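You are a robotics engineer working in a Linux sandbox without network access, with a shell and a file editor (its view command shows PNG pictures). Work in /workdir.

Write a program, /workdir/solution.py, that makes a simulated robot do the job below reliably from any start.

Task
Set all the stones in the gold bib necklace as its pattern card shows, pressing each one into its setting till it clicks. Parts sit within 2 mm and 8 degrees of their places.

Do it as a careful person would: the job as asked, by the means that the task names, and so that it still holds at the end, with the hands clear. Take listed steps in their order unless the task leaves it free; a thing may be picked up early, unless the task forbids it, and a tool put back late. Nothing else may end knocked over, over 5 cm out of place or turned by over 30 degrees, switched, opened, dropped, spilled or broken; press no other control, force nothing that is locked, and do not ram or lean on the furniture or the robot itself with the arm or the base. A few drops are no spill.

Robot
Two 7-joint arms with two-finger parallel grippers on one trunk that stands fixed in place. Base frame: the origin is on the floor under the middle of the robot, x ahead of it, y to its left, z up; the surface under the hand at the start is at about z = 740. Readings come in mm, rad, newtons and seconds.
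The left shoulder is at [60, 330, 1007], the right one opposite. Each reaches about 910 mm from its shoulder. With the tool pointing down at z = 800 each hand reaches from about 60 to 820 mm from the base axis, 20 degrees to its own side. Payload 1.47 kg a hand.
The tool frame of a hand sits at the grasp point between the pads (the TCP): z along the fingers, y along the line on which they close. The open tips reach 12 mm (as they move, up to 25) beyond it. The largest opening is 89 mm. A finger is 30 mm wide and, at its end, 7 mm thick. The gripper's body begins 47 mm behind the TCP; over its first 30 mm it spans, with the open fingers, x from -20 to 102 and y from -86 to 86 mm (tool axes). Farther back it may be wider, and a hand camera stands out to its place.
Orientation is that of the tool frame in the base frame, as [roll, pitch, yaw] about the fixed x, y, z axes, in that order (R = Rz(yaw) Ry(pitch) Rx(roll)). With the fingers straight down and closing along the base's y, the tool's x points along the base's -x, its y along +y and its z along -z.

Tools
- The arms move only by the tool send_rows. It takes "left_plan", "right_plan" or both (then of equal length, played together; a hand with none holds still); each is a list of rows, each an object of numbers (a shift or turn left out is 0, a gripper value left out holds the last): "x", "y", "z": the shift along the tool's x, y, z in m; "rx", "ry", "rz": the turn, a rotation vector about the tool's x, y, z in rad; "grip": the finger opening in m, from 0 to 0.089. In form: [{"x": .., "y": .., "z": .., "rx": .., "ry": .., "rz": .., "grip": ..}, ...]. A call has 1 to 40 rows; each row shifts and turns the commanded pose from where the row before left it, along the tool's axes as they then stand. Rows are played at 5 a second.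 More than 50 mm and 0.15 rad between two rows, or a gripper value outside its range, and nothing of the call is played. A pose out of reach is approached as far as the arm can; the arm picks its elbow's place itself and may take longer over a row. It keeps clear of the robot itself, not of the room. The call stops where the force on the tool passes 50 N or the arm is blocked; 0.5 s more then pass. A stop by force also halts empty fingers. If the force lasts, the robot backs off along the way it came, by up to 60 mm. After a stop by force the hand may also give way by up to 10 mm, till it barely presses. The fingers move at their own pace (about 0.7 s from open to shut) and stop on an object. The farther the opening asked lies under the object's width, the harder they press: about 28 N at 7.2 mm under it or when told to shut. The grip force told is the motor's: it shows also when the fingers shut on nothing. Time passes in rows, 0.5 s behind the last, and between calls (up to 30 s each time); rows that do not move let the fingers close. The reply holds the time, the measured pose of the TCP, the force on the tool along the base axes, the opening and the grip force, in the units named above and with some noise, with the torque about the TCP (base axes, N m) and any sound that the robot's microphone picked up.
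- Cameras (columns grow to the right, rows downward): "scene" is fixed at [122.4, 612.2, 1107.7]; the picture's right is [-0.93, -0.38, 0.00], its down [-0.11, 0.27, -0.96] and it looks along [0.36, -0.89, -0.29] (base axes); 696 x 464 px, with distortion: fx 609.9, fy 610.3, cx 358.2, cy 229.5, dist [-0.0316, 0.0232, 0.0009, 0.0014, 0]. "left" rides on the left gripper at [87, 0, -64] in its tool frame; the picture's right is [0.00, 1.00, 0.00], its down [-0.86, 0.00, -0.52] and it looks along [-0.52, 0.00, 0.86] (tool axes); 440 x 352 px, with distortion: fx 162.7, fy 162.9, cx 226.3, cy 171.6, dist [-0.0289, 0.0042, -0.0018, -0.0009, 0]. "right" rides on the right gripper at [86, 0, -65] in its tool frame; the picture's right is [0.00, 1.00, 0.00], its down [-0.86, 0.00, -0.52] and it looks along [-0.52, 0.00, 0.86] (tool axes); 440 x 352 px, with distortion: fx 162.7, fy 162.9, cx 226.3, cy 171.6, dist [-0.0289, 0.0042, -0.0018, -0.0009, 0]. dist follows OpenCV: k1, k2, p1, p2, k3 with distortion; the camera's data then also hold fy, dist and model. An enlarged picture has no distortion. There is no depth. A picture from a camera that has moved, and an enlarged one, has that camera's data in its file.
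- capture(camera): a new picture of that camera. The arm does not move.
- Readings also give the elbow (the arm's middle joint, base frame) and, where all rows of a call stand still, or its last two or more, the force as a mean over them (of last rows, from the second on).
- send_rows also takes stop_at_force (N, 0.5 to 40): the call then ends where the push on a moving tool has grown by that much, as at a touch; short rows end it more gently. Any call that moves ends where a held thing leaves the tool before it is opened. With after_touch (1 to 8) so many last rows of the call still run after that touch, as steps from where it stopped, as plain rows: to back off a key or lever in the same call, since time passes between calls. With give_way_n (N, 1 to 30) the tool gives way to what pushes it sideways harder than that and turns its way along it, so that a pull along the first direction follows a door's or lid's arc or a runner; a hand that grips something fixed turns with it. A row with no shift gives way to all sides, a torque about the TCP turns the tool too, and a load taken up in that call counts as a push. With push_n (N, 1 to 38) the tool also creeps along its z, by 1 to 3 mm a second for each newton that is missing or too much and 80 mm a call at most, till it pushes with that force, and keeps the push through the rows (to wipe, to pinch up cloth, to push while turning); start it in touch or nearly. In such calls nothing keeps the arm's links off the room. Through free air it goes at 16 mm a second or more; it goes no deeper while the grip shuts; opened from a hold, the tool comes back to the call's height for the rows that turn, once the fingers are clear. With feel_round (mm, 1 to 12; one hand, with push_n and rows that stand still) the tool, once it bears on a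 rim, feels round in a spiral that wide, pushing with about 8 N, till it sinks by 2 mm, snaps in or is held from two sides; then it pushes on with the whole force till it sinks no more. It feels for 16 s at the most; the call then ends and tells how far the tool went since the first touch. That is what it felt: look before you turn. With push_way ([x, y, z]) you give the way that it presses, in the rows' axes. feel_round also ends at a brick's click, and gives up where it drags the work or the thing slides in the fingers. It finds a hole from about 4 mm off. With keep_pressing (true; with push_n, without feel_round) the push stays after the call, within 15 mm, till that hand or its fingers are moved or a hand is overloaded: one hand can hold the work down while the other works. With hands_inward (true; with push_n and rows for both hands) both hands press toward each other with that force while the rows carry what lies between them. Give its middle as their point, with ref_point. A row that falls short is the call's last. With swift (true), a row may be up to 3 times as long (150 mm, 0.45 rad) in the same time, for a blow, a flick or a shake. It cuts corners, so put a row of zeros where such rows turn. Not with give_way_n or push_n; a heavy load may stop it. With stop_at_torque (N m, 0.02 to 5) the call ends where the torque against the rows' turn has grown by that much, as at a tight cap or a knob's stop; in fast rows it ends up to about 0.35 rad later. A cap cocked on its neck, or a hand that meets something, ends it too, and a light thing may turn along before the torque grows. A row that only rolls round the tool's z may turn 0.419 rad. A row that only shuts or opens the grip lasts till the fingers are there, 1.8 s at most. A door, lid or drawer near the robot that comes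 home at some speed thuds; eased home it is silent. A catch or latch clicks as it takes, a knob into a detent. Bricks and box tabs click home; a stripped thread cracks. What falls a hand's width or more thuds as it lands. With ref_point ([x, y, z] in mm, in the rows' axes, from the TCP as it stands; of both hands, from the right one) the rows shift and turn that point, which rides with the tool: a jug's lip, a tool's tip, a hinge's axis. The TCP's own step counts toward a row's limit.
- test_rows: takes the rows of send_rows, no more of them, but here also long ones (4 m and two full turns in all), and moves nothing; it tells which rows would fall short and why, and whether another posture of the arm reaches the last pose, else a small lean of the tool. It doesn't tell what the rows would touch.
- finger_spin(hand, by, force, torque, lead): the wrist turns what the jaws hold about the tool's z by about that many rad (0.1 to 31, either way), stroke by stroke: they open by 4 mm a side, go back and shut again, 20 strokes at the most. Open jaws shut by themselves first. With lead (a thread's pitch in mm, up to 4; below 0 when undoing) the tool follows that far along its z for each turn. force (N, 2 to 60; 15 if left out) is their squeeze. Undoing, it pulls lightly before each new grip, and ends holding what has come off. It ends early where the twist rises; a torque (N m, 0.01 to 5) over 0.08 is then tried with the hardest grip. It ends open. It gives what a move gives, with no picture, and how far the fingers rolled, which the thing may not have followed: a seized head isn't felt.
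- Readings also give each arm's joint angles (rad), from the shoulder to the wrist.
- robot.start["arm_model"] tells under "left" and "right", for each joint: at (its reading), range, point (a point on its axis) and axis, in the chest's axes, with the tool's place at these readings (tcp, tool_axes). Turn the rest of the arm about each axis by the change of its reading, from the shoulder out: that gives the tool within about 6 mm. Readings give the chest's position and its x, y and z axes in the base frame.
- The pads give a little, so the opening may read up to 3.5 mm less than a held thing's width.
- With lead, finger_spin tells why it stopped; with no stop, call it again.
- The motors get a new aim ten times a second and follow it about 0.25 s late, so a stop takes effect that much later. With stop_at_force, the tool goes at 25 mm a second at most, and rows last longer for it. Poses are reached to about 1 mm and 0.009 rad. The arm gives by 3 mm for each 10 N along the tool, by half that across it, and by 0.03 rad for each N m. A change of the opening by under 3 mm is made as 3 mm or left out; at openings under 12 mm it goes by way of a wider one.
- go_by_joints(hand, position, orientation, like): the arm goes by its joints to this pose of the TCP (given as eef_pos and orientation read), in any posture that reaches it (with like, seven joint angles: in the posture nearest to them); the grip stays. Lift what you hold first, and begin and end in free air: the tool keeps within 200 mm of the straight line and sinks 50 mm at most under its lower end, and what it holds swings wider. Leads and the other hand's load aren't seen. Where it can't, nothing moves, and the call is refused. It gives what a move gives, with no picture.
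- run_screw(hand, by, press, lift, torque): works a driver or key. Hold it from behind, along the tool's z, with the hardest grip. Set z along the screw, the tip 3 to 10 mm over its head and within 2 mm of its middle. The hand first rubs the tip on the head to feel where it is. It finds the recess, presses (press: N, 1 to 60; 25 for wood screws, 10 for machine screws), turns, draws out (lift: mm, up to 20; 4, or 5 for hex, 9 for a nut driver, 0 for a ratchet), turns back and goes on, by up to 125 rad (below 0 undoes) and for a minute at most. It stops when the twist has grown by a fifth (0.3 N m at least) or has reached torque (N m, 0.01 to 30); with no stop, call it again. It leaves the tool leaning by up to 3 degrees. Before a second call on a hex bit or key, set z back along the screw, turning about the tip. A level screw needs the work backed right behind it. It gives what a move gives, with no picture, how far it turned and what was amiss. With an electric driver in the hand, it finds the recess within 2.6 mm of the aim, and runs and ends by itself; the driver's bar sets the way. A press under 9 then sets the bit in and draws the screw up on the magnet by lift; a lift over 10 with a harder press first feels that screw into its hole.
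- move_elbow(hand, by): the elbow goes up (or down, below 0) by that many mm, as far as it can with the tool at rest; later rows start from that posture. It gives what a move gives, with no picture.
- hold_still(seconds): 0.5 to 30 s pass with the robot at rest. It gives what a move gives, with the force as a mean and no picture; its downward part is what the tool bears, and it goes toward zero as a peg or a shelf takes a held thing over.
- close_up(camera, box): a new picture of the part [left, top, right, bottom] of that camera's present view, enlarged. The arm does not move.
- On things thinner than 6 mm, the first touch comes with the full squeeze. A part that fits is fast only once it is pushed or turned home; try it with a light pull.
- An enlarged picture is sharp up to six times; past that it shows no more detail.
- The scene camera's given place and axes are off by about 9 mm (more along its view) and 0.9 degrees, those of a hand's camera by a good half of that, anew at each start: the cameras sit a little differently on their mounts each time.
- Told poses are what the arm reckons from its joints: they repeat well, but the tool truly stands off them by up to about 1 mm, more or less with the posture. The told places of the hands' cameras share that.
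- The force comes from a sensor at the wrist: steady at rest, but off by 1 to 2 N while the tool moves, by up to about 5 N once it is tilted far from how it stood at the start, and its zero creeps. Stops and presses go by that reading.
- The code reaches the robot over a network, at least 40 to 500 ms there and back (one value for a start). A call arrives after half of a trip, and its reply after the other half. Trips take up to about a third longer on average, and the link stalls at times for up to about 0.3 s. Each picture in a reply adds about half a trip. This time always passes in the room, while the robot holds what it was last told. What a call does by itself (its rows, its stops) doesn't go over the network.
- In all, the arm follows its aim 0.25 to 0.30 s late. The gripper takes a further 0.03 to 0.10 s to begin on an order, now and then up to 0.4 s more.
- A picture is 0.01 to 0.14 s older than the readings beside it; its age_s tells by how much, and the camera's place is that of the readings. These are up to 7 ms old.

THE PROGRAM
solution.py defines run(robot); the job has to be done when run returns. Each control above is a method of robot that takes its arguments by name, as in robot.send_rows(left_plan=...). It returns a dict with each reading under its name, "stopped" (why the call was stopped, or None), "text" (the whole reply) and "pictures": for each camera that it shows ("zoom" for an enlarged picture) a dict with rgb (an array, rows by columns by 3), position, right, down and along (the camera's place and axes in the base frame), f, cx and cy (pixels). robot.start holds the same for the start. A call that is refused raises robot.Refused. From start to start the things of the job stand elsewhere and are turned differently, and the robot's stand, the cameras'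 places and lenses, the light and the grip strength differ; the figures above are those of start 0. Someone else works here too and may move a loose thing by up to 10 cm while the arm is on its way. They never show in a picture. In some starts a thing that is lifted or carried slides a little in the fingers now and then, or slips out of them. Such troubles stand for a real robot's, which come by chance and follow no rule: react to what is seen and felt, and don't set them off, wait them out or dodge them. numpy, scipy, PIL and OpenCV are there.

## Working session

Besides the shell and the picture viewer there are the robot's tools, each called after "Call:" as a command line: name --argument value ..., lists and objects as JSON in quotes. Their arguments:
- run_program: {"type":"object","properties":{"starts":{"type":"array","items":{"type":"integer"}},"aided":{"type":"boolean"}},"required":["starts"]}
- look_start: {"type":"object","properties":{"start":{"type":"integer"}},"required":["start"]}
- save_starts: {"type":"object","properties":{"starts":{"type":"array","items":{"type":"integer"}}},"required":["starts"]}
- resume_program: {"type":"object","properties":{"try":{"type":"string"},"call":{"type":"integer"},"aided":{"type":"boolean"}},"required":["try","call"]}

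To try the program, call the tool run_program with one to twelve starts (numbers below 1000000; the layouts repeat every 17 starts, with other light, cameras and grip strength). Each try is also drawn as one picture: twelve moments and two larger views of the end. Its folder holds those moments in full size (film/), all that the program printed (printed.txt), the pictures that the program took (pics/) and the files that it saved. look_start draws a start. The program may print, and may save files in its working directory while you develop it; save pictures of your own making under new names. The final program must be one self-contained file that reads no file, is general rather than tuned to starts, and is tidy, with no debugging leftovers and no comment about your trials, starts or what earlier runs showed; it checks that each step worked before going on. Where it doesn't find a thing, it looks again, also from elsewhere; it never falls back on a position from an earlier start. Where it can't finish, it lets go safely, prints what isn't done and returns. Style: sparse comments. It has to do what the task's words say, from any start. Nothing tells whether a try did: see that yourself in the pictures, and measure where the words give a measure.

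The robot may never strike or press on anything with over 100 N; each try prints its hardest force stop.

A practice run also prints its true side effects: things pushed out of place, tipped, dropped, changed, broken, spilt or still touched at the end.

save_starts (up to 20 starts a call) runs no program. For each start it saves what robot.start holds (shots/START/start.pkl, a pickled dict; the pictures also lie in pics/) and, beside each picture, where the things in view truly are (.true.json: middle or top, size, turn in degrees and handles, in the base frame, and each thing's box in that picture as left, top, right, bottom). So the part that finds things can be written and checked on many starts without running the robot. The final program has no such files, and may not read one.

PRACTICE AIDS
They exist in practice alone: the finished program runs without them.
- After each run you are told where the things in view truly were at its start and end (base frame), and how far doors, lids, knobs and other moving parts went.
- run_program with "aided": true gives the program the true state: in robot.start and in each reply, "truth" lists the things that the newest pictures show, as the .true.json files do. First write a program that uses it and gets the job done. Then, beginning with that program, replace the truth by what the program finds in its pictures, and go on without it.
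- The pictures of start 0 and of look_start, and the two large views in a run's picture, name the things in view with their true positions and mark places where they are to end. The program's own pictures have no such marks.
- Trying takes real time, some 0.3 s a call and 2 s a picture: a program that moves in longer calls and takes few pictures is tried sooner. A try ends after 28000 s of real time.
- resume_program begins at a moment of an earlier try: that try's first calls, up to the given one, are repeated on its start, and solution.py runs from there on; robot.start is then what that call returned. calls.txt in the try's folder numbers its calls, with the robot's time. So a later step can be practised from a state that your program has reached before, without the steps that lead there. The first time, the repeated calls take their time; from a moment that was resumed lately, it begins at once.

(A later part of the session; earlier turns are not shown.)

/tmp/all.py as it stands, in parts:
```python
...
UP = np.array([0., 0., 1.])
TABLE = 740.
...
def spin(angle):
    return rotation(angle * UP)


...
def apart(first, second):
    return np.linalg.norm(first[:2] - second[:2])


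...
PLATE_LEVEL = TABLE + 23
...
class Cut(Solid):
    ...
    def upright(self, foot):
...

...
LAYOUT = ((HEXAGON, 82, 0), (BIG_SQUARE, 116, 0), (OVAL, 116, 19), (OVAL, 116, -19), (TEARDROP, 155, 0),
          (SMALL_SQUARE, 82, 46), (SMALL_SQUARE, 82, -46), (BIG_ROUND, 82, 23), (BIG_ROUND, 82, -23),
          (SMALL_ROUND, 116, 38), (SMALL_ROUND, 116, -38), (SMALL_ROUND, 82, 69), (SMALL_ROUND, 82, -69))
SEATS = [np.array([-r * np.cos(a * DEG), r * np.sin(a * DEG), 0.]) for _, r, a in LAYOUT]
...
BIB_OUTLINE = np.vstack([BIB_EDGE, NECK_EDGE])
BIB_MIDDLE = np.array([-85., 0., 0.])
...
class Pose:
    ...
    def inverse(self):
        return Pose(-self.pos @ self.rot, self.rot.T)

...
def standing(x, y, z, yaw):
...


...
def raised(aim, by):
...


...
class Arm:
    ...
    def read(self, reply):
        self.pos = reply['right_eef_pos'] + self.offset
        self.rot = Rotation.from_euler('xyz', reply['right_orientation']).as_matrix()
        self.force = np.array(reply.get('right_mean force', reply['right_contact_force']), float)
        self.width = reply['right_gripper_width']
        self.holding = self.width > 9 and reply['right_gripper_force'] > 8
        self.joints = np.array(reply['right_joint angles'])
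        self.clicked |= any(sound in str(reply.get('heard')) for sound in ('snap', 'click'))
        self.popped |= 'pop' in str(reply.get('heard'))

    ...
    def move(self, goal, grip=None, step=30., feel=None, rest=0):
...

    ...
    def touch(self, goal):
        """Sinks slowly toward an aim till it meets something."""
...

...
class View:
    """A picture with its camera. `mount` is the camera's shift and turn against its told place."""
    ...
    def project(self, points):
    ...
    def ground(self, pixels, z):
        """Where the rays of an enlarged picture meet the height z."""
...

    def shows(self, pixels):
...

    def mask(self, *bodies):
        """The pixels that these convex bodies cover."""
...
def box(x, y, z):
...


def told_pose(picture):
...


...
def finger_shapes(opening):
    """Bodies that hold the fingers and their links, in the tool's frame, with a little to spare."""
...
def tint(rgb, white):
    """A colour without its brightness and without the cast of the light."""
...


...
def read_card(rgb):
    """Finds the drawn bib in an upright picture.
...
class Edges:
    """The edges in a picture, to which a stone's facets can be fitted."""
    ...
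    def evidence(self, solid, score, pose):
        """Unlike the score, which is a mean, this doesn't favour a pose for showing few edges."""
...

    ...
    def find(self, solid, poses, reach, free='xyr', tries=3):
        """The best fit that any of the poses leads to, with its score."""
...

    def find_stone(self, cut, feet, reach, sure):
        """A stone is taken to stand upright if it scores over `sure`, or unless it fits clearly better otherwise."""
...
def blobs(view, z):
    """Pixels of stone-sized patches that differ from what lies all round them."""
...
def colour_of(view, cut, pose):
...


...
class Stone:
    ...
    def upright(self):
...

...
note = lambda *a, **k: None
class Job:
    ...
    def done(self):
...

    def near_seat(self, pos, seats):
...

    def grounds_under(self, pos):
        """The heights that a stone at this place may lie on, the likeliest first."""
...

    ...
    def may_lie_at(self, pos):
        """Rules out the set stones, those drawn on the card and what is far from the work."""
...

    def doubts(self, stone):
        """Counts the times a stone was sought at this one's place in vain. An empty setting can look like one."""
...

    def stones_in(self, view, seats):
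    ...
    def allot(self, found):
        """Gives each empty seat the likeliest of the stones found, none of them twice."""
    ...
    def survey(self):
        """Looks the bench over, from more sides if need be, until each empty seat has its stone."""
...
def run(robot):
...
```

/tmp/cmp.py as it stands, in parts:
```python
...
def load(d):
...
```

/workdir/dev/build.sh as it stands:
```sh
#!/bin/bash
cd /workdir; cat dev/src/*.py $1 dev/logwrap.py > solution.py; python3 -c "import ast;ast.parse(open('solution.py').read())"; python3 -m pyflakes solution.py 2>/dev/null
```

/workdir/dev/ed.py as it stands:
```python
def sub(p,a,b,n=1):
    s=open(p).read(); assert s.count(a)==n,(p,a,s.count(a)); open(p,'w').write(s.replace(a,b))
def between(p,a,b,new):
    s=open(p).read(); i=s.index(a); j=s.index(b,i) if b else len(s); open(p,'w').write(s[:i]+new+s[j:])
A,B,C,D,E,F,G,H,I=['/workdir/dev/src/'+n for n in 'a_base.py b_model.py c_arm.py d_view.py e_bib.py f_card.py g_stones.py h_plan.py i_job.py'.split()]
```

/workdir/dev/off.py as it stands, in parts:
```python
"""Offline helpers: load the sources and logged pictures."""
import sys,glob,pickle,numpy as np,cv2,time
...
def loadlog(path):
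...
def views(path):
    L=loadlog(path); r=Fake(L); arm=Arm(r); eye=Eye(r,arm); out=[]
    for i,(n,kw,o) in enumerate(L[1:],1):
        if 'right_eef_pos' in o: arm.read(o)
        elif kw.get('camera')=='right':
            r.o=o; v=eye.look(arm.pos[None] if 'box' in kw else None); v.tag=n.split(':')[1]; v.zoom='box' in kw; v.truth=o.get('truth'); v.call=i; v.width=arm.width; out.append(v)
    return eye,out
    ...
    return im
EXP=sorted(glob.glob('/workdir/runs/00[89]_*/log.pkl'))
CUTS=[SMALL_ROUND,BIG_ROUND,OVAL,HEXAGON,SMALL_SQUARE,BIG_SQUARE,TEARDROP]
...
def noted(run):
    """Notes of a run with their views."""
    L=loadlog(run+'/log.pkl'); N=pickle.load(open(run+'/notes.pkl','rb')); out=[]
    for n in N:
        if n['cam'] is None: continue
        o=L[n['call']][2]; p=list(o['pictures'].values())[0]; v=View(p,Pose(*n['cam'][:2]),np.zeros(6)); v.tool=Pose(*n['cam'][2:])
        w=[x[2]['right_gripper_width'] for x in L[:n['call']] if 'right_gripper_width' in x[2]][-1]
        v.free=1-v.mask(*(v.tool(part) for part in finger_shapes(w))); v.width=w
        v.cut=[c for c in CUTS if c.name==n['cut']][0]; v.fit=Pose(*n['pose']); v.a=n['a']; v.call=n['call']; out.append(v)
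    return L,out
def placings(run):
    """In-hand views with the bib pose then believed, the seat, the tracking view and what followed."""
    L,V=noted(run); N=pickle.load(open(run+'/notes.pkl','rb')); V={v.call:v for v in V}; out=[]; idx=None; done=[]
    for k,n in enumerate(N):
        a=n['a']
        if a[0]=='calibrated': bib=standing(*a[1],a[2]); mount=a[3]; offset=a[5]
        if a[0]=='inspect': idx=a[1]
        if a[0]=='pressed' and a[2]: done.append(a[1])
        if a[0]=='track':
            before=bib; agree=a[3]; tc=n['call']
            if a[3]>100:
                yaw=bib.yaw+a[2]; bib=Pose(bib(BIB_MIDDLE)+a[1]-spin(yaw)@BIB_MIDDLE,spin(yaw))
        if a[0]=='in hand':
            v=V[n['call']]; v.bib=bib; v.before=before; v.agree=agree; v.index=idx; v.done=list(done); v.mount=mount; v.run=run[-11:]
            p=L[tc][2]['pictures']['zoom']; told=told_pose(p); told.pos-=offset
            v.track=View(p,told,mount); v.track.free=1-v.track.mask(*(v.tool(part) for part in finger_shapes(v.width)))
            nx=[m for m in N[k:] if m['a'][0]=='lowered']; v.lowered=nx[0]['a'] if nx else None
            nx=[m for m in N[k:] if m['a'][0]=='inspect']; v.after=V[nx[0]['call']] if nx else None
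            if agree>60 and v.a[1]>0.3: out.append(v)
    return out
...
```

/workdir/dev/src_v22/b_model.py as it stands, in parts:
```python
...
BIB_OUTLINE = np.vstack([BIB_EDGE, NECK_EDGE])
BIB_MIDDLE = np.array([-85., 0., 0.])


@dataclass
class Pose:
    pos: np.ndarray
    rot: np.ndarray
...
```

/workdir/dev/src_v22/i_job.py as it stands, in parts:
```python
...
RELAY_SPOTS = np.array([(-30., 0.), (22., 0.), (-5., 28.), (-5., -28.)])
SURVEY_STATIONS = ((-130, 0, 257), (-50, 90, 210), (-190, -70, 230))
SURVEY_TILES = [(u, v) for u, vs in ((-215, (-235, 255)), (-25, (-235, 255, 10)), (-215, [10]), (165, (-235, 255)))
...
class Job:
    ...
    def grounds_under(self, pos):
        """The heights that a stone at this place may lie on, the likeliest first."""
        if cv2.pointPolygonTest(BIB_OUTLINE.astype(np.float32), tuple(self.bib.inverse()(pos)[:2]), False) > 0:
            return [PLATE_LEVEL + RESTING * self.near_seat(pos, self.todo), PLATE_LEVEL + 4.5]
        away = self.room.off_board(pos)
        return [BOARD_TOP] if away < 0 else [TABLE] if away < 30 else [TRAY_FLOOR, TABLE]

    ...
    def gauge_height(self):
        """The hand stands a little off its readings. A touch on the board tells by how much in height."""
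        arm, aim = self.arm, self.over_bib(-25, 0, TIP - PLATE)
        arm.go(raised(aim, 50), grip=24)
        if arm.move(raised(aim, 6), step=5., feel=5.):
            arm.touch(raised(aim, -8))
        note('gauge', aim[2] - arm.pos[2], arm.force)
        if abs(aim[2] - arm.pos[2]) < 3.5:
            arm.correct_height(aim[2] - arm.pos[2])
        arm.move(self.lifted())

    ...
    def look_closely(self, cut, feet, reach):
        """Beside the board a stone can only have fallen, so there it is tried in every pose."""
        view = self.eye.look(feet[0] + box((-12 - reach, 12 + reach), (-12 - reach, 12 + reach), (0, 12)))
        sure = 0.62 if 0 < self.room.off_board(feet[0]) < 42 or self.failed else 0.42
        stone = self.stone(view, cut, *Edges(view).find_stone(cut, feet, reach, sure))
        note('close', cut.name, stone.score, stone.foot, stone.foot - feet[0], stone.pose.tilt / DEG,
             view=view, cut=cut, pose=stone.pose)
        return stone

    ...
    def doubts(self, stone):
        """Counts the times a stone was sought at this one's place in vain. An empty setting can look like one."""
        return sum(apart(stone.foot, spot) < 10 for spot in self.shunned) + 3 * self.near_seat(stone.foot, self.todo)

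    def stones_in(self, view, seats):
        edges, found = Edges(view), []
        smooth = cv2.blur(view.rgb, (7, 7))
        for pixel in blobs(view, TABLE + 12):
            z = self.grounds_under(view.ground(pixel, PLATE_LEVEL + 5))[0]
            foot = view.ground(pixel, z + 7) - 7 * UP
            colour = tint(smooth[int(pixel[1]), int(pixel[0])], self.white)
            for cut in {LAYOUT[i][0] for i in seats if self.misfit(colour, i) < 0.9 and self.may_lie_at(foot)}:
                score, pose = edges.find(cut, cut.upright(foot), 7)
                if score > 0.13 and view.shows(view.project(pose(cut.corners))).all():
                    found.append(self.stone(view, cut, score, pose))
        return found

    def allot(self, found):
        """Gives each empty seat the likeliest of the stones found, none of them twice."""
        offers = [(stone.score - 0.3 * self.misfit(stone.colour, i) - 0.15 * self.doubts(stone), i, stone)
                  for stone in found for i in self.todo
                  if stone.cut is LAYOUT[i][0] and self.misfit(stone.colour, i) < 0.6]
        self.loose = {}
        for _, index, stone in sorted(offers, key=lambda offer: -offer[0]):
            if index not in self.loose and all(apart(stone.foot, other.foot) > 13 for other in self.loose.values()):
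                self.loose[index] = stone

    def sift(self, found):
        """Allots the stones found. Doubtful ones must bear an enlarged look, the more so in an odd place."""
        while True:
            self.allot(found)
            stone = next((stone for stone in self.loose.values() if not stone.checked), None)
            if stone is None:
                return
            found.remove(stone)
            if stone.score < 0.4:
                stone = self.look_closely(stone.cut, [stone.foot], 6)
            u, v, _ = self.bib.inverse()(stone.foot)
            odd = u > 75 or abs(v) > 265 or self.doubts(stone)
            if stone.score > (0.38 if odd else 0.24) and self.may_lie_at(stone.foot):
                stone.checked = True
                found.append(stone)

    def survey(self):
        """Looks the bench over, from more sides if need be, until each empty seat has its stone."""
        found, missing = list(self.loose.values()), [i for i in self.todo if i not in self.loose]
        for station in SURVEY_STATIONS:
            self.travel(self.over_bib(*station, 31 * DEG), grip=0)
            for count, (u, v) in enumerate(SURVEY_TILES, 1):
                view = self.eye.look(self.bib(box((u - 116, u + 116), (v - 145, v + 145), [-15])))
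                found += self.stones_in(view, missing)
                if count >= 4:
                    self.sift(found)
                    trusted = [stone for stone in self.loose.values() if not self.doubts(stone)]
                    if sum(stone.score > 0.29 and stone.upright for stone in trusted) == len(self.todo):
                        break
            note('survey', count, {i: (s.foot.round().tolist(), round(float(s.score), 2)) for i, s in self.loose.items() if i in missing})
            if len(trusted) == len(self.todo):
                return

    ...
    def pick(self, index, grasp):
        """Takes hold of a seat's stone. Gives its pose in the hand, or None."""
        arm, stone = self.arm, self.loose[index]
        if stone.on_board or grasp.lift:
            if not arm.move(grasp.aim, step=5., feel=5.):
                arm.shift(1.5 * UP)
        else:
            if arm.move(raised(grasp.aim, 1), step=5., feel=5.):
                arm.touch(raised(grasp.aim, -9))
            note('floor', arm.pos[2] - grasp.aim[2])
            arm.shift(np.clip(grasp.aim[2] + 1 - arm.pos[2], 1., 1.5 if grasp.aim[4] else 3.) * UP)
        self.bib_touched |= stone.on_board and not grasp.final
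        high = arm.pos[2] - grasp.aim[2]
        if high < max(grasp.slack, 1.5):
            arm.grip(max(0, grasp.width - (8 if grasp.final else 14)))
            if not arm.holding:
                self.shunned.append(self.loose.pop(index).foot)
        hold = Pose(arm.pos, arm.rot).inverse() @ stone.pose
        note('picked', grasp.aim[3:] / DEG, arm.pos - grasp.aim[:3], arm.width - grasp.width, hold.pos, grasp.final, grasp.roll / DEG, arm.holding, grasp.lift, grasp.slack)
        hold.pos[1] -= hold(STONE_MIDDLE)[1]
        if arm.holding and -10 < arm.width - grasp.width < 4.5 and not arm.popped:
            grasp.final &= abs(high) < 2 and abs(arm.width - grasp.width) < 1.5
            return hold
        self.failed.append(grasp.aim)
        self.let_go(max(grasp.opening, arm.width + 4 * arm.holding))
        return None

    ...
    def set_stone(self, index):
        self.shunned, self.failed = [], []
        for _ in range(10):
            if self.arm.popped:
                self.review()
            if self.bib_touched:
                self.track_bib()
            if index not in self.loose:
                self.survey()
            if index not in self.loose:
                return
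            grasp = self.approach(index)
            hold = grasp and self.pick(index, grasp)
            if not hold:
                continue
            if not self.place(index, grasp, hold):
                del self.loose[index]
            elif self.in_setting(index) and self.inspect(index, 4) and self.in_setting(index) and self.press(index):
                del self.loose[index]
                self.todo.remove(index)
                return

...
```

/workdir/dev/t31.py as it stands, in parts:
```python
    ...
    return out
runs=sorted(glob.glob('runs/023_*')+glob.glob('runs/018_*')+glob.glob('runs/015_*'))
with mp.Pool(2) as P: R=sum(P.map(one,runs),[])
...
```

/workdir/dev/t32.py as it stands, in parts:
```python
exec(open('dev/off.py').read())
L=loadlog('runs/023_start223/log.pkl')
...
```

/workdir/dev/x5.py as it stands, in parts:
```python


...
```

View /tmp/a.png

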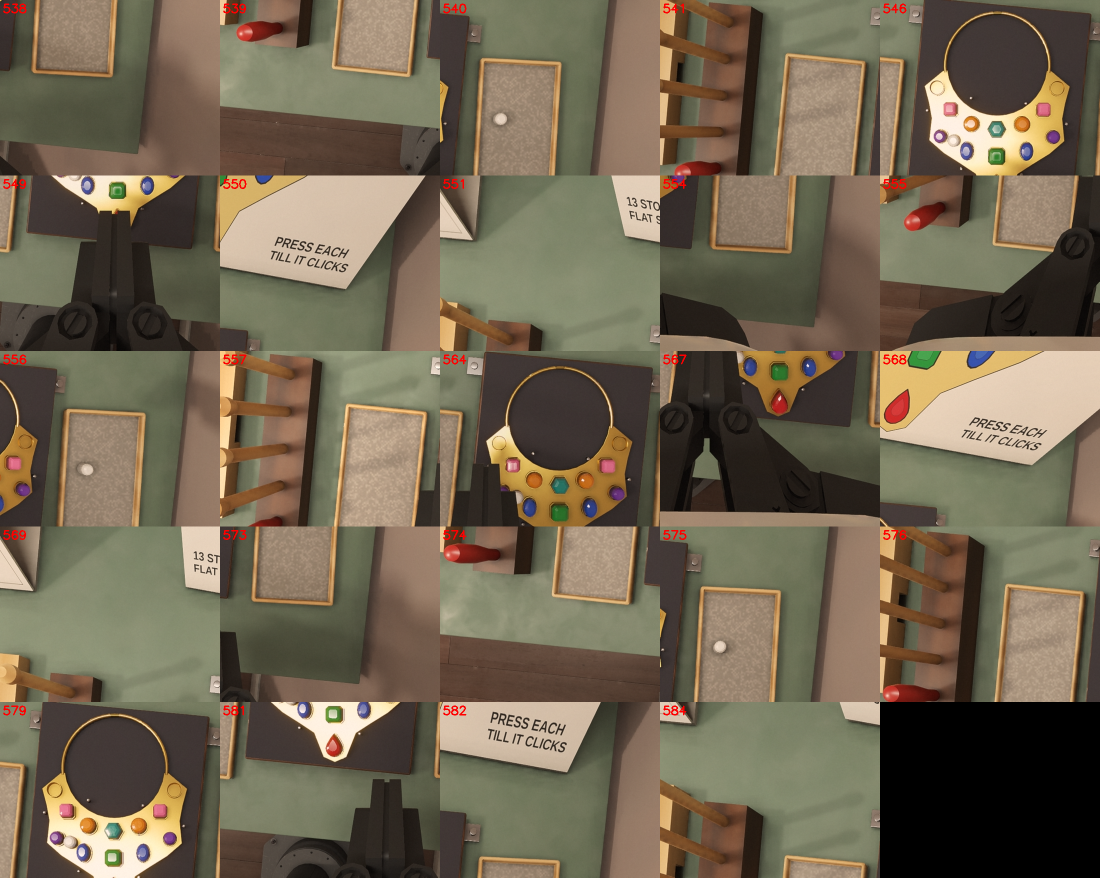

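```bash
cd /workdir; cat > dev/t33.py <<'E'
"""Edge search on a grid over the plate in survey tiles after a stone was laid there."""
exec(open('dev/off.py').read())
import multiprocessing as mp
SP=np.array([(u,v,0.) for u in range(-170,0,10) for v in range(-90,91,10) if cv2.pointPolygonTest(BIB_OUTLINE.astype(np.float32),(u,v),False)>0])
def one(run):
    L=loadlog(run+'/log.pkl'); N=pickle.load(open(run+'/notes.pkl','rb')); done=set(); out=[]; 
    white=None
    for k,n in enumerate(N):
        a=n['a']
        if a[0]=='calibrated': bib=standing(*a[1],a[2]); mount=a[3]; offset=a[5]; own=a[6]
        if a[0]=='gauge': dz=a[1] if abs(a[1])<3.5 else 0
        if a[0]=='card': white,tints,_=read_card(L[n['call']][2]['pictures']['right']['rgb'])
        if a[0]=='track' and a[3]>150:
            yaw=bib.yaw+a[2]; bib=Pose(bib(BIB_MIDDLE)+a[1]-spin(yaw)@BIB_MIDDLE,spin(yaw))
        if a[0]=='pressed' and a[2]: done.add(a[1])
        if a[0]=='LAID':
            nxt=[m for m in N[k:] if m['a'][0] in('inspect',)][0]['call']
            for i in range(n['call'],nxt):
                _,kw,o=L[i]
                if 'box' in kw and kw['box'][2]-kw['box'][0]>100:
                    p=o['pictures']['zoom']; told=told_pose(p); told.pos+=dz*UP-offset; v=View(p,told,mount)
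                    r=[x[2] for x in L[:i] if 'right_gripper_width' in x[2]][-1]
                    tool=Pose(np.array(r['right_eef_pos'])+dz*UP,Rotation.from_euler('xyz',r['right_orientation']).as_matrix())
                    v.free=1-v.mask(*(tool(part) for part in finger_shapes(0)))
                    if not v.shows(v.project(bib([a[3],a[4],5]))): continue
                    t=time.time(); E=Edges(v); sm=cv2.blur(v.rgb,(7,7)); res=[]; cnt=0
                    cut=LAYOUT[a[1]][0]
                    def misfit(c,idx):
                        g=np.linalg.norm(tints-c,axis=1); return 3*g[idx]-2*min(x for x,(q,*_) in zip(g,LAYOUT) if q is LAYOUT[idx][0])
                    for s in SP:
                        px=v.project(bib(s+7*UP))
                        if not v.shows(px) or min(apart(s,x) for x in SEATS)<13: continue
                        if misfit(tint(sm[int(px[1]),int(px[0])],white),a[1])>0.9: continue
                        cnt+=1
                        sc,pose=E.find(cut,cut.upright(bib(s)),7); l=bib.inverse()(pose.pos)
                        m=misfit(tint(colour_of(v,cut,pose),white),a[1])
                        if sc>.13 and m<.6 and min(apart(l,SEATS[j]) for j in done)>10 and all(apart(l,x[1])>3 for x in res): res.append((sc,l,m))
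                    res.sort(key=lambda x:-(x[0]-.3*x[2]))
                    B=[bib.inverse()(v.ground(b,770)) for b in blobs(v,752)]
                    out.append(f"{run[5:]} {i} seat {a[1]} tint {tints[a[1]].round(1)} laid {a[3]},{a[4]} blob {min([apart(b,np.array(a[3:5])) for b in B]+[99]):.0f} n {cnt} {time.time()-t:.1f}s: "+' '.join(f'({l[0]:.0f},{l[1]:.0f}) {sc:.2f}/{m:.2f}' for sc,l,m in res[:5])+f' of {len(res)}')
    return out
with mp.Pool(2) as P:
    for o in P.map(one,sorted(glob.glob('runs/023_*'))): print('\n'.join(o))
E
OMP_NUM_THREADS=1 python3 dev/t33.py
```

```text
023_start101 361 seat 9 tint [0.7 0.5 1. ] laid -98,-21 blob 3 n 0 0.2s:  of 0
023_start101 370 seat 9 tint [0.7 0.5 1. ] laid -98,-21 blob 22 n 4 0.4s: (-100,-18) 0.44/0.07 of 1
023_start101 371 seat 9 tint [0.7 0.5 1. ] laid -98,-21 blob 5 n 4 0.4s: (-100,-18) 0.40/0.08 of 1
023_start101 379 seat 9 tint [0.7 0.5 1. ] laid -98,-21 blob 3 n 1 0.2s: (-99,-19) 0.45/0.12 of 1
023_start101 437 seat 10 tint [0.7 0.5 1. ] laid -89,48 blob 7 n 15 0.9s: (-96,46) 0.45/0.12 of 1
023_start101 443 seat 10 tint [0.7 0.5 1. ] laid -89,48 blob 24 n 5 0.4s: (-96,47) 0.44/0.23 of 1
023_start101 452 seat 10 tint [0.7 0.5 1. ] laid -89,48 blob 18 n 8 0.6s:  of 0
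023_start101 461 seat 10 tint [0.7 0.5 1. ] laid -89,48 blob 7 n 6 0.4s: (-95,47) 0.47/0.04 of 1
023_start101 604 seat 11 tint [1. 1. 1.] laid -81,-54 blob 3 n 77 2.7s: (-84,-55) 0.28/0.04 (-43,59) 0.15/0.11 (-62,-40) 0.15/0.35 (-43,-60) 0.16/0.51 of 4
023_start101 653 seat 12 tint [1. 1. 1.] laid -136,-17 blob 4 n 81 2.5s: (-142,-17) 0.29/0.04 of 1
023_start101 665 seat 12 tint [1. 1. 1.] laid -136,-17 blob 6 n 77 2.2s: (-138,-15) 0.28/0.01 (-45,60) 0.16/0.11 (-64,-40) 0.13/0.35 (-44,-59) 0.15/0.51 of 4
023_start101 668 seat 12 tint [1. 1. 1.] laid -136,-17 blob 5 n 29 0.9s: (-140,-15) 0.26/0.00 of 1
023_start106 351 seat 9 tint [0.8 0.5 1. ] laid -98,-20 blob 1 n 1 0.2s: (-99,-20) 0.42/0.13 of 1
023_start106 517 seat 10 tint [0.8 0.5 1. ] laid -88,49 blob 22 n 0 0.2s:  of 0
023_start106 526 seat 10 tint [0.8 0.5 1. ] laid -88,49 blob 5 n 15 1.0s: (-88,52) 0.31/0.07 of 1
023_start106 589 seat 11 tint [0.9 1.  1. ] laid -106,-58 blob 20 n 72 2.9s: (-105,-57) 0.31/0.18 (-71,15) 0.13/0.01 (-40,60) 0.15/0.13 (-71,-14) 0.14/0.15 (-40,-58) 0.16/0.50 of 5
023_start106 593 seat 11 tint [0.9 1.  1. ] laid -106,-58 blob 2 n 38 1.3s: (-107,-58) 0.23/0.16 of 1
023_start106 598 seat 11 tint [0.9 1.  1. ] laid -106,-58 blob 3 n 6 0.3s: (-106,-56) 0.36/0.17 of 1
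023_start106 600 seat 11 tint [0.9 1.  1. ] laid -106,-58 blob 2 n 26 1.0s: (-106,-56) 0.38/0.17 (-108,-59) 0.26/0.17 of 2
023_start106 741 seat 12 tint [1. 1. 1.] laid -63,46 blob 14 n 81 3.5s: (-58,45) 0.22/0.01 (-41,59) 0.14/0.15 of 2
023_start106 753 seat 12 tint [1. 1. 1.] laid -63,46 blob 15 n 72 2.1s: (-57,45) 0.22/0.03 (-41,61) 0.15/0.02 (-72,-13) 0.13/0.12 (-72,16) 0.13/0.15 (-60,-38) 0.14/0.20 of 6
023_start106 771 seat 12 tint [1. 1. 1.] laid -63,46 blob 6 n 72 2.4s: (-58,45) 0.24/0.04 (-55,78) 0.14/0.52 (-71,17) 0.14/0.56 of 3
023_start109 352 seat 9 tint [0.8 0.5 1. ] laid -95,20 blob 16 n 6 0.3s: (-97,22) 0.45/0.26 of 1
023_start109 361 seat 9 tint [0.8 0.5 1. ] laid -95,20 blob 3 n 25 0.9s: (-97,22) 0.43/0.11 of 1
023_start109 465 seat 10 tint [0.8 0.5 1. ] laid -89,49 blob 2 n 20 0.7s: (-90,50) 0.46/0.04 of 1
023_start109 472 seat 10 tint [0.8 0.5 1. ] laid -89,49 blob 17 n 0 0.1s:  of 0
023_start109 481 seat 10 tint [0.8 0.5 1. ] laid -89,49 blob 2 n 25 1.4s: (-93,48) 0.20/0.06 of 1
023_start109 557 seat 11 tint [1. 1. 1.] laid -98,54 blob 14 n 72 3.1s: (-100,54) 0.31/0.05 (-32,78) 0.29/0.14 (-43,60) 0.16/0.02 (-43,-59) 0.17/0.40 of 4
023_start109 1021 seat 12 tint [1. 1. 1.] laid -99,-21 blob 22 n 81 3.7s: (-103,-23) 0.34/0.00 (-43,60) 0.14/0.12 of 2
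023_start109 1037 seat 12 tint [1. 1. 1.] laid -99,-21 blob 19 n 72 2.8s: (-101,-23) 0.30/0.03 (-43,60) 0.16/0.06 (-30,-77) 0.31/0.54 (-41,-59) 0.16/0.41 of 4
023_start109 1054 seat 12 tint [1. 1. 1.] laid -99,-21 blob 5 n 72 3.1s: (-102,-24) 0.31/0.01 (-60,43) 0.15/0.45 (-90,45) 0.13/0.60 of 3
023_start109 1056 seat 12 tint [1. 1. 1.] laid -99,-21 blob 4 n 37 1.8s: (-102,-24) 0.33/0.02 of 1
023_start202 349 seat 9 tint [0.8 0.5 1. ] laid -101,19 blob 23 n 1 0.3s:  of 0
023_start202 350 seat 9 tint [0.8 0.5 1. ] laid -101,19 blob 24 n 0 0.2s:  of 0
023_start202 358 seat 9 tint [0.8 0.5 1. ] laid -101,19 blob 3 n 22 1.0s: (-98,19) 0.45/0.17 of 1
023_start202 409 seat 10 tint [0.7 0.5 1. ] laid -77,56 blob 6 n 20 0.8s: (-76,52) 0.46/0.14 of 1
023_start202 415 seat 10 tint [0.7 0.5 1. ] laid -77,56 blob 20 n 2 0.2s: (-76,52) 0.44/0.25 of 1
023_start202 424 seat 10 tint [0.7 0.5 1. ] laid -77,56 blob 23 n 8 0.4s:  of 0
023_start202 435 seat 10 tint [0.7 0.5 1. ] laid -77,56 blob 6 n 3 0.3s: (-76,52) 0.39/0.07 of 1
023_start202 505 seat 11 tint [1. 1. 1.] laid -81,-53 blob 21 n 72 2.9s: (-80,-58) 0.30/0.04 (-40,58) 0.17/0.09 (-41,-61) 0.15/0.49 of 3
023_start202 516 seat 11 tint [1. 1. 1.] laid -81,-53 blob 7 n 20 0.8s: (-80,-59) 0.38/0.04 of 1
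023_start202 583 seat 12 tint [1. 1. 1.] laid -63,45 blob 10 n 72 2.8s: (-60,39) 0.18/0.03 (-41,57) 0.16/0.10 (-30,-79) 0.29/0.56 (-72,12) 0.13/0.05 (-72,-17) 0.13/0.14 of 6
023_start202 602 seat 12 tint [1. 1. 1.] laid -63,45 blob 15 n 72 3.1s: (-61,37) 0.15/0.04 (-37,96) 0.14/0.07 (-71,13) 0.14/0.44 of 3
023_start202 621 seat 12 tint [1. 1. 1.] laid -63,45 blob 9 n 77 3.4s: (-59,40) 0.16/0.02 (-31,-79) 0.26/0.58 (-145,31) 0.13/0.35 (-61,-45) 0.14/0.41 of 4
023_start216 375 seat 9 tint [0.8 0.5 1. ] laid -96,19 blob 20 n 3 0.2s:  of 0
023_start216 384 seat 9 tint [0.8 0.5 1. ] laid -96,19 blob 15 n 35 1.2s: (-91,10) 0.43/0.09 (-53,-68) 0.27/0.37 of 2
023_start216 385 seat 9 tint [0.8 0.5 1. ] laid -96,19 blob 11 n 11 0.6s: (-91,10) 0.36/0.09 of 1
023_start216 395 seat 9 tint [0.8 0.5 1. ] laid -96,19 blob 8 n 3 0.3s:  of 0
023_start216 455 seat 10 tint [0.8 0.5 1. ] laid -76,56 blob 17 n 4 0.4s: (-75,49) 0.43/0.25 of 1
023_start216 464 seat 10 tint [0.8 0.5 1. ] laid -76,56 blob 11 n 28 1.5s: (-74,48) 0.29/0.07 of 1
023_start216 524 seat 11 tint [0.9 1.  1. ] laid -104,-57 blob 13 n 72 2.5s: (-103,-65) 0.28/0.09 (-31,68) 0.23/0.16 (-39,52) 0.16/0.05 (-29,-84) 0.26/0.57 (-39,-67) 0.15/0.49 of 5
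023_start216 528 seat 11 tint [0.9 1.  1. ] laid -104,-57 blob 7 n 38 1.2s: (-103,-65) 0.22/0.08 of 1
023_start216 535 seat 11 tint [0.9 1.  1. ] laid -104,-57 blob 8 n 16 0.8s: (-102,-66) 0.37/0.11 of 1
023_start216 585 seat 12 tint [1. 1. 1.] laid -101,-21 blob 8 n 81 3.0s: (-95,-28) 0.37/0.00 (-3,-65) 0.14/0.05 (-39,52) 0.13/0.13 (-103,53) 0.14/0.39 of 4
023_start216 598 seat 12 tint [1. 1. 1.] laid -101,-21 blob 19 n 72 3.6s: (-95,-29) 0.35/0.01 (-39,51) 0.16/0.06 (-69,-23) 0.13/0.11 (-28,-85) 0.26/0.56 (-69,7) 0.13/0.18 of 7
023_start216 601 seat 12 tint [1. 1. 1.] laid -101,-21 blob 19 n 38 1.6s: (-95,-29) 0.27/0.04 of 1
023_start216 619 seat 12 tint [1. 1. 1.] laid -101,-21 blob 12 n 70 2.9s: (-94,-30) 0.39/0.03 (-55,34) 0.14/0.53 of 2
023_start223 365 seat 9 tint [0.7 0.5 1. ] laid -95,20 blob 21 n 0 0.2s:  of 0
023_start223 374 seat 9 tint [0.7 0.5 1. ] laid -95,20 blob 2 n 7 0.4s: (-96,20) 0.44/0.12 of 1
023_start223 426 seat 10 tint [0.7 0.5 1. ] laid -89,50 blob 2 n 17 0.7s: (-90,53) 0.39/0.07 of 1
023_start223 432 seat 10 tint [0.7 0.5 1. ] laid -89,50 blob 16 n 0 0.2s:  of 0
023_start223 441 seat 10 tint [0.7 0.5 1. ] laid -89,50 blob 19 n 2 0.3s:  of 0
023_start223 451 seat 10 tint [0.7 0.5 1. ] laid -89,50 blob 2 n 1 0.2s: (-91,52) 0.42/0.16 of 1
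023_start223 546 seat 11 tint [1. 1. 1.] laid -98,54 blob 13 n 77 3.1s: (-99,53) 0.32/0.04 (-43,59) 0.16/0.04 (-73,14) 0.13/0.03 (-74,-15) 0.13/0.14 (-43,-60) 0.16/0.51 of 5
023_start223 564 seat 11 tint [1. 1. 1.] laid -98,54 blob 23 n 72 2.7s: (-60,42) 0.15/0.48 (-72,15) 0.14/0.56 of 2
023_start223 567 seat 11 tint [1. 1. 1.] laid -98,54 blob 23 n 37 1.4s:  of 0
023_start223 579 seat 11 tint [1. 1. 1.] laid -98,54 blob 14 n 77 2.9s: (-100,53) 0.34/0.04 (-64,-43) 0.15/0.36 (-43,58) 0.13/0.42 of 3
023_start223 660 seat 12 tint [1. 1. 1.] laid -62,44 blob 12 n 75 3.5s: (-57,38) 0.31/0.01 (-99,53) 0.31/0.01 (-43,59) 0.16/0.06 (-73,14) 0.14/0.05 (-73,-15) 0.13/0.13 of 6
023_start223 675 seat 12 tint [1. 1. 1.] laid -62,44 blob 8 n 72 3.0s: (-57,38) 0.31/0.03 (-72,15) 0.14/0.56 of 2
023_start223 692 seat 12 tint [1. 1. 1.] laid -62,44 blob 9 n 77 3.2s: (-57,38) 0.35/0.01 (-100,53) 0.33/0.02 (-64,-43) 0.14/0.36 (-43,58) 0.13/0.43 (-35,-84) 0.13/0.60 of 5
```

```bash
cd /workdir; cat > /tmp/p.py <<'E'
exec(open('dev/ed.py').read())
sub(I,"if arm.move(raised(aim, 6), step=5., feel=5.):\n            arm.touch(raised(aim, -8))","if arm.move(raised(aim, 7), step=5., feel=5.):\n            arm.touch(raised(aim, -8))")
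sub(I,"abs(aim[2] - arm.pos[2]) < 3.5","abs(aim[2] - arm.pos[2]) < 4.5")
sub(I,'''        stone = self.stone(view, cut, *Edges(view).find_stone(cut, feet, reach, sure))
''','''        edges = Edges(view)
        stone = self.stone(view, cut, *edges.find_stone(cut, feet, reach, sure))
        for index in self.todo:  # an empty setting can look like a stone
            shape, setting = LAYOUT[index][0].setting, self.setting(index)
            if apart(stone.foot, setting.pos) < 13 and (edges.evidence(shape, *edges.find(shape, [setting], 3, 'xy'))
                                                        > edges.evidence(cut, stone.score, stone.pose)):
                note('empty', index, stone.score)
                stone.score = 0.
''')
sub(I,'''        """Counts the times a stone was sought at this one's place in vain. An empty setting can look like one."""
        return sum(apart(stone.foot, spot) < 10 for spot in self.shunned) + 3 * self.near_seat(stone.foot, self.todo)
''','''        """Counts the times a stone was sought at this one's place in vain."""
        return sum(apart(stone.foot, spot) < 10 for spot in self.shunned)
''')
between(I,"    def stones_in(self, view, seats):","    def allot(",'''    def stones_in(self, view, seats):
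        """A stray stone doesn't stand out among set ones, so there each free spot is tried."""
        edges, found = Edges(view), []
        smooth = cv2.blur(view.rgb, (7, 7))
        spots = view.project(self.bib(PLATE_SPOTS))
        for pixel in np.vstack([blobs(view, TABLE + 12), spots[view.shows(spots) & bool(self.done())]]):
            z = self.grounds_under(view.ground(pixel, PLATE_LEVEL + 5))[0]
            foot = view.ground(pixel, z + 7) - 7 * UP
            colour = tint(smooth[int(pixel[1]), int(pixel[0])], self.white)
            for cut in {LAYOUT[i][0] for i in seats if self.misfit(colour, i) < 0.9 and self.may_lie_at(foot)}:
                score, pose = edges.find(cut, cut.upright(foot), 7)
                known = any(other.cut is cut and apart(other.foot, pose.pos) < 3 for other in found)
                if score > 0.13 and not known and view.shows(view.project(pose(cut.corners))).all():
                    found.append(self.stone(view, cut, score, pose))
        return found

''')
sub(I,"            if stone.score < 0.4:\n","            if stone.score < 0.4 or stone.on_board:\n")
sub(I,'''        found, missing = list(self.loose.values()), [i for i in self.todo if i not in self.loose]
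''','''        found = list(self.loose.values())
        missing = [i for i in self.todo if i not in self.loose or self.doubts(self.loose[i])]
''')
sub(I,"self.shunned.append(self.loose.pop(index).foot)","self.shunned.append(stone.foot)")
sub(I,'''            if index not in self.loose:
                self.survey()
''','''            if index not in self.loose or self.doubts(self.loose[index]) > 1:
                self.survey()
''')
sub(I,"if cv2.pointPolygonTest(BIB_OUTLINE.astype(np.float32), tuple(self.bib.inverse()(pos)[:2]), False) > 0:","if on_plate(self.bib.inverse()(pos)):")
sub(B,'''BIB_MIDDLE = np.array([-85., 0., 0.])
''','''BIB_MIDDLE = np.array([-85., 0., 0.])


def on_plate(point):
    return cv2.pointPolygonTest(BIB_OUTLINE.astype(np.float32), tuple(point[:2]), False) > 0
''')
sub(I,"SURVEY_STATIONS =","""PLATE_SPOTS = np.array([spot for spot in box(range(-170, 0, 10), range(-90, 91, 10), [7])
                        if on_plate(spot) and min(apart(spot, seat) for seat in SEATS) > 13])
SURVEY_STATIONS =""")
E
python3 /tmp/p.py; cat dev/fake.py | head -80; dev/build.sh dev/x5.py
```

```text
"""Kinematic dry run: elbow and reach for every layout."""
exec(open('dev/off.py').read())
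LAY=pickle.load(open('dev/layouts.pkl','rb'))
import os; DBG=os.environ.get('D')
class Dry:
    class Refused(Exception): pass
    def __init__(s,S):
        s.start=S; s.K=Linkage(S); s.q=np.array(S['right_joint angles']); s.T=s.K.place(s.q)[0]; s.w=88; s.E=[]; s.n=0; s.t=0; s.sw=0; s.miss=0; s.J=s.q4=9; s.rel=s.lift=0
    def reply(s):
        T,_,e=s.K.place(s.q); s.n+=1; s.t+=.8
        return {'right_eef_pos':T.pos,'right_orientation':Rotation.from_matrix(T.rot).as_euler('xyz'),'right_contact_force':[0,0,0],'right_gripper_width':s.w,'right_gripper_force':20,'right_joint angles':s.q,'stopped':None}
    def send_rows(s,right_plan=(),**k):
        for r in right_plan:
            sh=np.array([r.get(a,0)*1000 for a in 'xyz']); tw=np.array([r[a] for a in('rx','ry','rz')])
            assert np.linalg.norm(sh)<50 and np.linalg.norm(tw)<(.15 if sh.any() or tw[:2].any() else .419),r
            s.T=s.T@Pose(sh,rotation(tw)); s.q=s.K.reach(s.K.reach(s.q,s.T),s.T); T,_,e=s.K.place(s.q); s.E.append(e); s.t+=.2
            s.q4=min(s.q4,s.q[3]); s.miss=max(s.miss,np.linalg.norm(T.pos-s.T.pos)); s.J=min(s.J,np.minimum(s.q-s.K.limits[0],s.K.limits[1]-s.q).min())
        return s.reply()
    def go_by_joints(s,like,**k): s.q=np.array(like); s.sw+=1; return s.reply()
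for s in map(int,sys.argv[1:] or range(17)):
    O,st,_=LAY[s]; rng=np.random.default_rng(s); t0=time.time()
    r=Dry(pickle.load(open(f'shots/{s}/start.pkl','rb'))); job=Job(r); arm=job.arm; job.bib=bib=standing(*O,763,0)
    pos=(440,-200,1050); arm.go(np.r_[pos,0.85*arm.aim[3],0],np.r_[pos,0,0],np.r_[pos,0,30*DEG])
    job.gauge_height(); arm.offset=np.zeros(3)
    for heading,height in ((0,155),(0,85),(-90,85),(-90,155),(90,155),(90,85)):
        heading*=DEG; pos=bib(BIB_MIDDLE+height*UP)-45*level(heading); arm.go(np.r_[pos,arm.aim[3],0],np.r_[pos,heading,0])
    job.travel(job.over_bib(15,0,357,45*DEG)); job.travel(job.over_bib(-130,0,257,31*DEG)); e0=np.array(r.E)[:,1].min(); r.E=[]
    left=[Stone(cutof(t),standing(*t['centre'][:2],744,rng.uniform(-4,4)*DEG),0,0) for t in st]
    for i,(c,*_) in enumerate(LAYOUT): k=[a.cut for a in left].index(c); job.loose[i]=left.pop(k)
    for i in ((1,6,9) if os.environ.get('T') else ()): a=job.loose[i]; P=sum(a.cut.tumbled(a.foot),[]); a.pose=P[rng.integers(len(P))]
    job.room=Room(bib,standing(O[0]+rng.uniform(125,185),O[1]+rng.uniform(-60,100),740,rng.uniform(-8,8)*DEG)); job.room.include(job.loose.values()); arm.linkage.elbow_limit=min(-335,job.room.right+150); H=[]
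    for i in range(13):
        while True:
            g=job.plan(i); job.travel(g.above()); arm.move(g.aim); hold=tool_at(g.aim).inverse()@job.loose[i].pose
            if DBG: print('  ',i,g.aim[:3].round(),(g.aim[3:]/DEG).round(),round(g.roll/DEG),round(job.room.spare(g.aim,g.opening)),r.q.round(2),r.E[-1].round(),np.array(r.E)[:,1].min().round(),r.sw,round(r.miss),round(r.J,2))
            r.rel+=not g.final; r.lift+=g.lift>0
            if g.final: break
            job.set_down=lambda:1; job.relay(i,g,hold); a=job.loose[i]; now=tool_at(arm.aim)@hold
            if now.tilt>1: P=sum(a.cut.tumbled(a.foot),[]); a.pose=max(P,key=lambda p:np.trace(p.rot.T@now.rot))
        aim=job.seating_aim(i,hold); job.carry(aim-np.r_[15*level(aim[3]),0,0]); arm.move(aim); job.travel(job.over_bib(-130,0,120))
        job.todo.remove(i); del job.loose[i]
    E=np.array(r.E)
    print(s,O,'wall-limit',O[1]-315+128,'elbow',e0.round(),E[:,1].min().round(),E[:,1].max().round(),'z',E[:,2].min().round(),'swings',r.sw,'relays',r.rel,'lifts',r.lift,'miss',round(r.miss,1),'J',round(r.J,2),'q4',round(r.q4,2),'cpu',round(time.time()-t0))
```

```bash
cd /workdir; OMP_NUM_THREADS=1 python3 dev/fake.py 3 16; tail -c 300 solution.py; grep -c _awkward solution.py
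```

```text
3 [ 620 -275] wall-limit -462 elbow -333.0 -352.0 -233.0 z 1216.0 swings 5 relays 10 lifts 0 miss 0.0 J 0.12 q4 1.76 cpu 4
16 [ 770 -225] wall-limit -412 elbow -330.0 -294.0 -132.0 z 1030.0 swings 5 relays 10 lifts 0 miss 0.0 J 0.11 q4 0.65 cpu 5
      _pk.dump(r.log, open('log.pkl', 'wb')); _pk.dump(_NOTES, open('notes.pkl', 'wb'))
        E = np.array([o['right_elbow'] for _, _, o in r.log if 'right_elbow' in o])
        print('calls', len(r.log), 'clock', r.clock, 'elbow y', E[:, 1].min(), E[:, 1].max(), 'cpu', round(_tm.process_time()))
2
```

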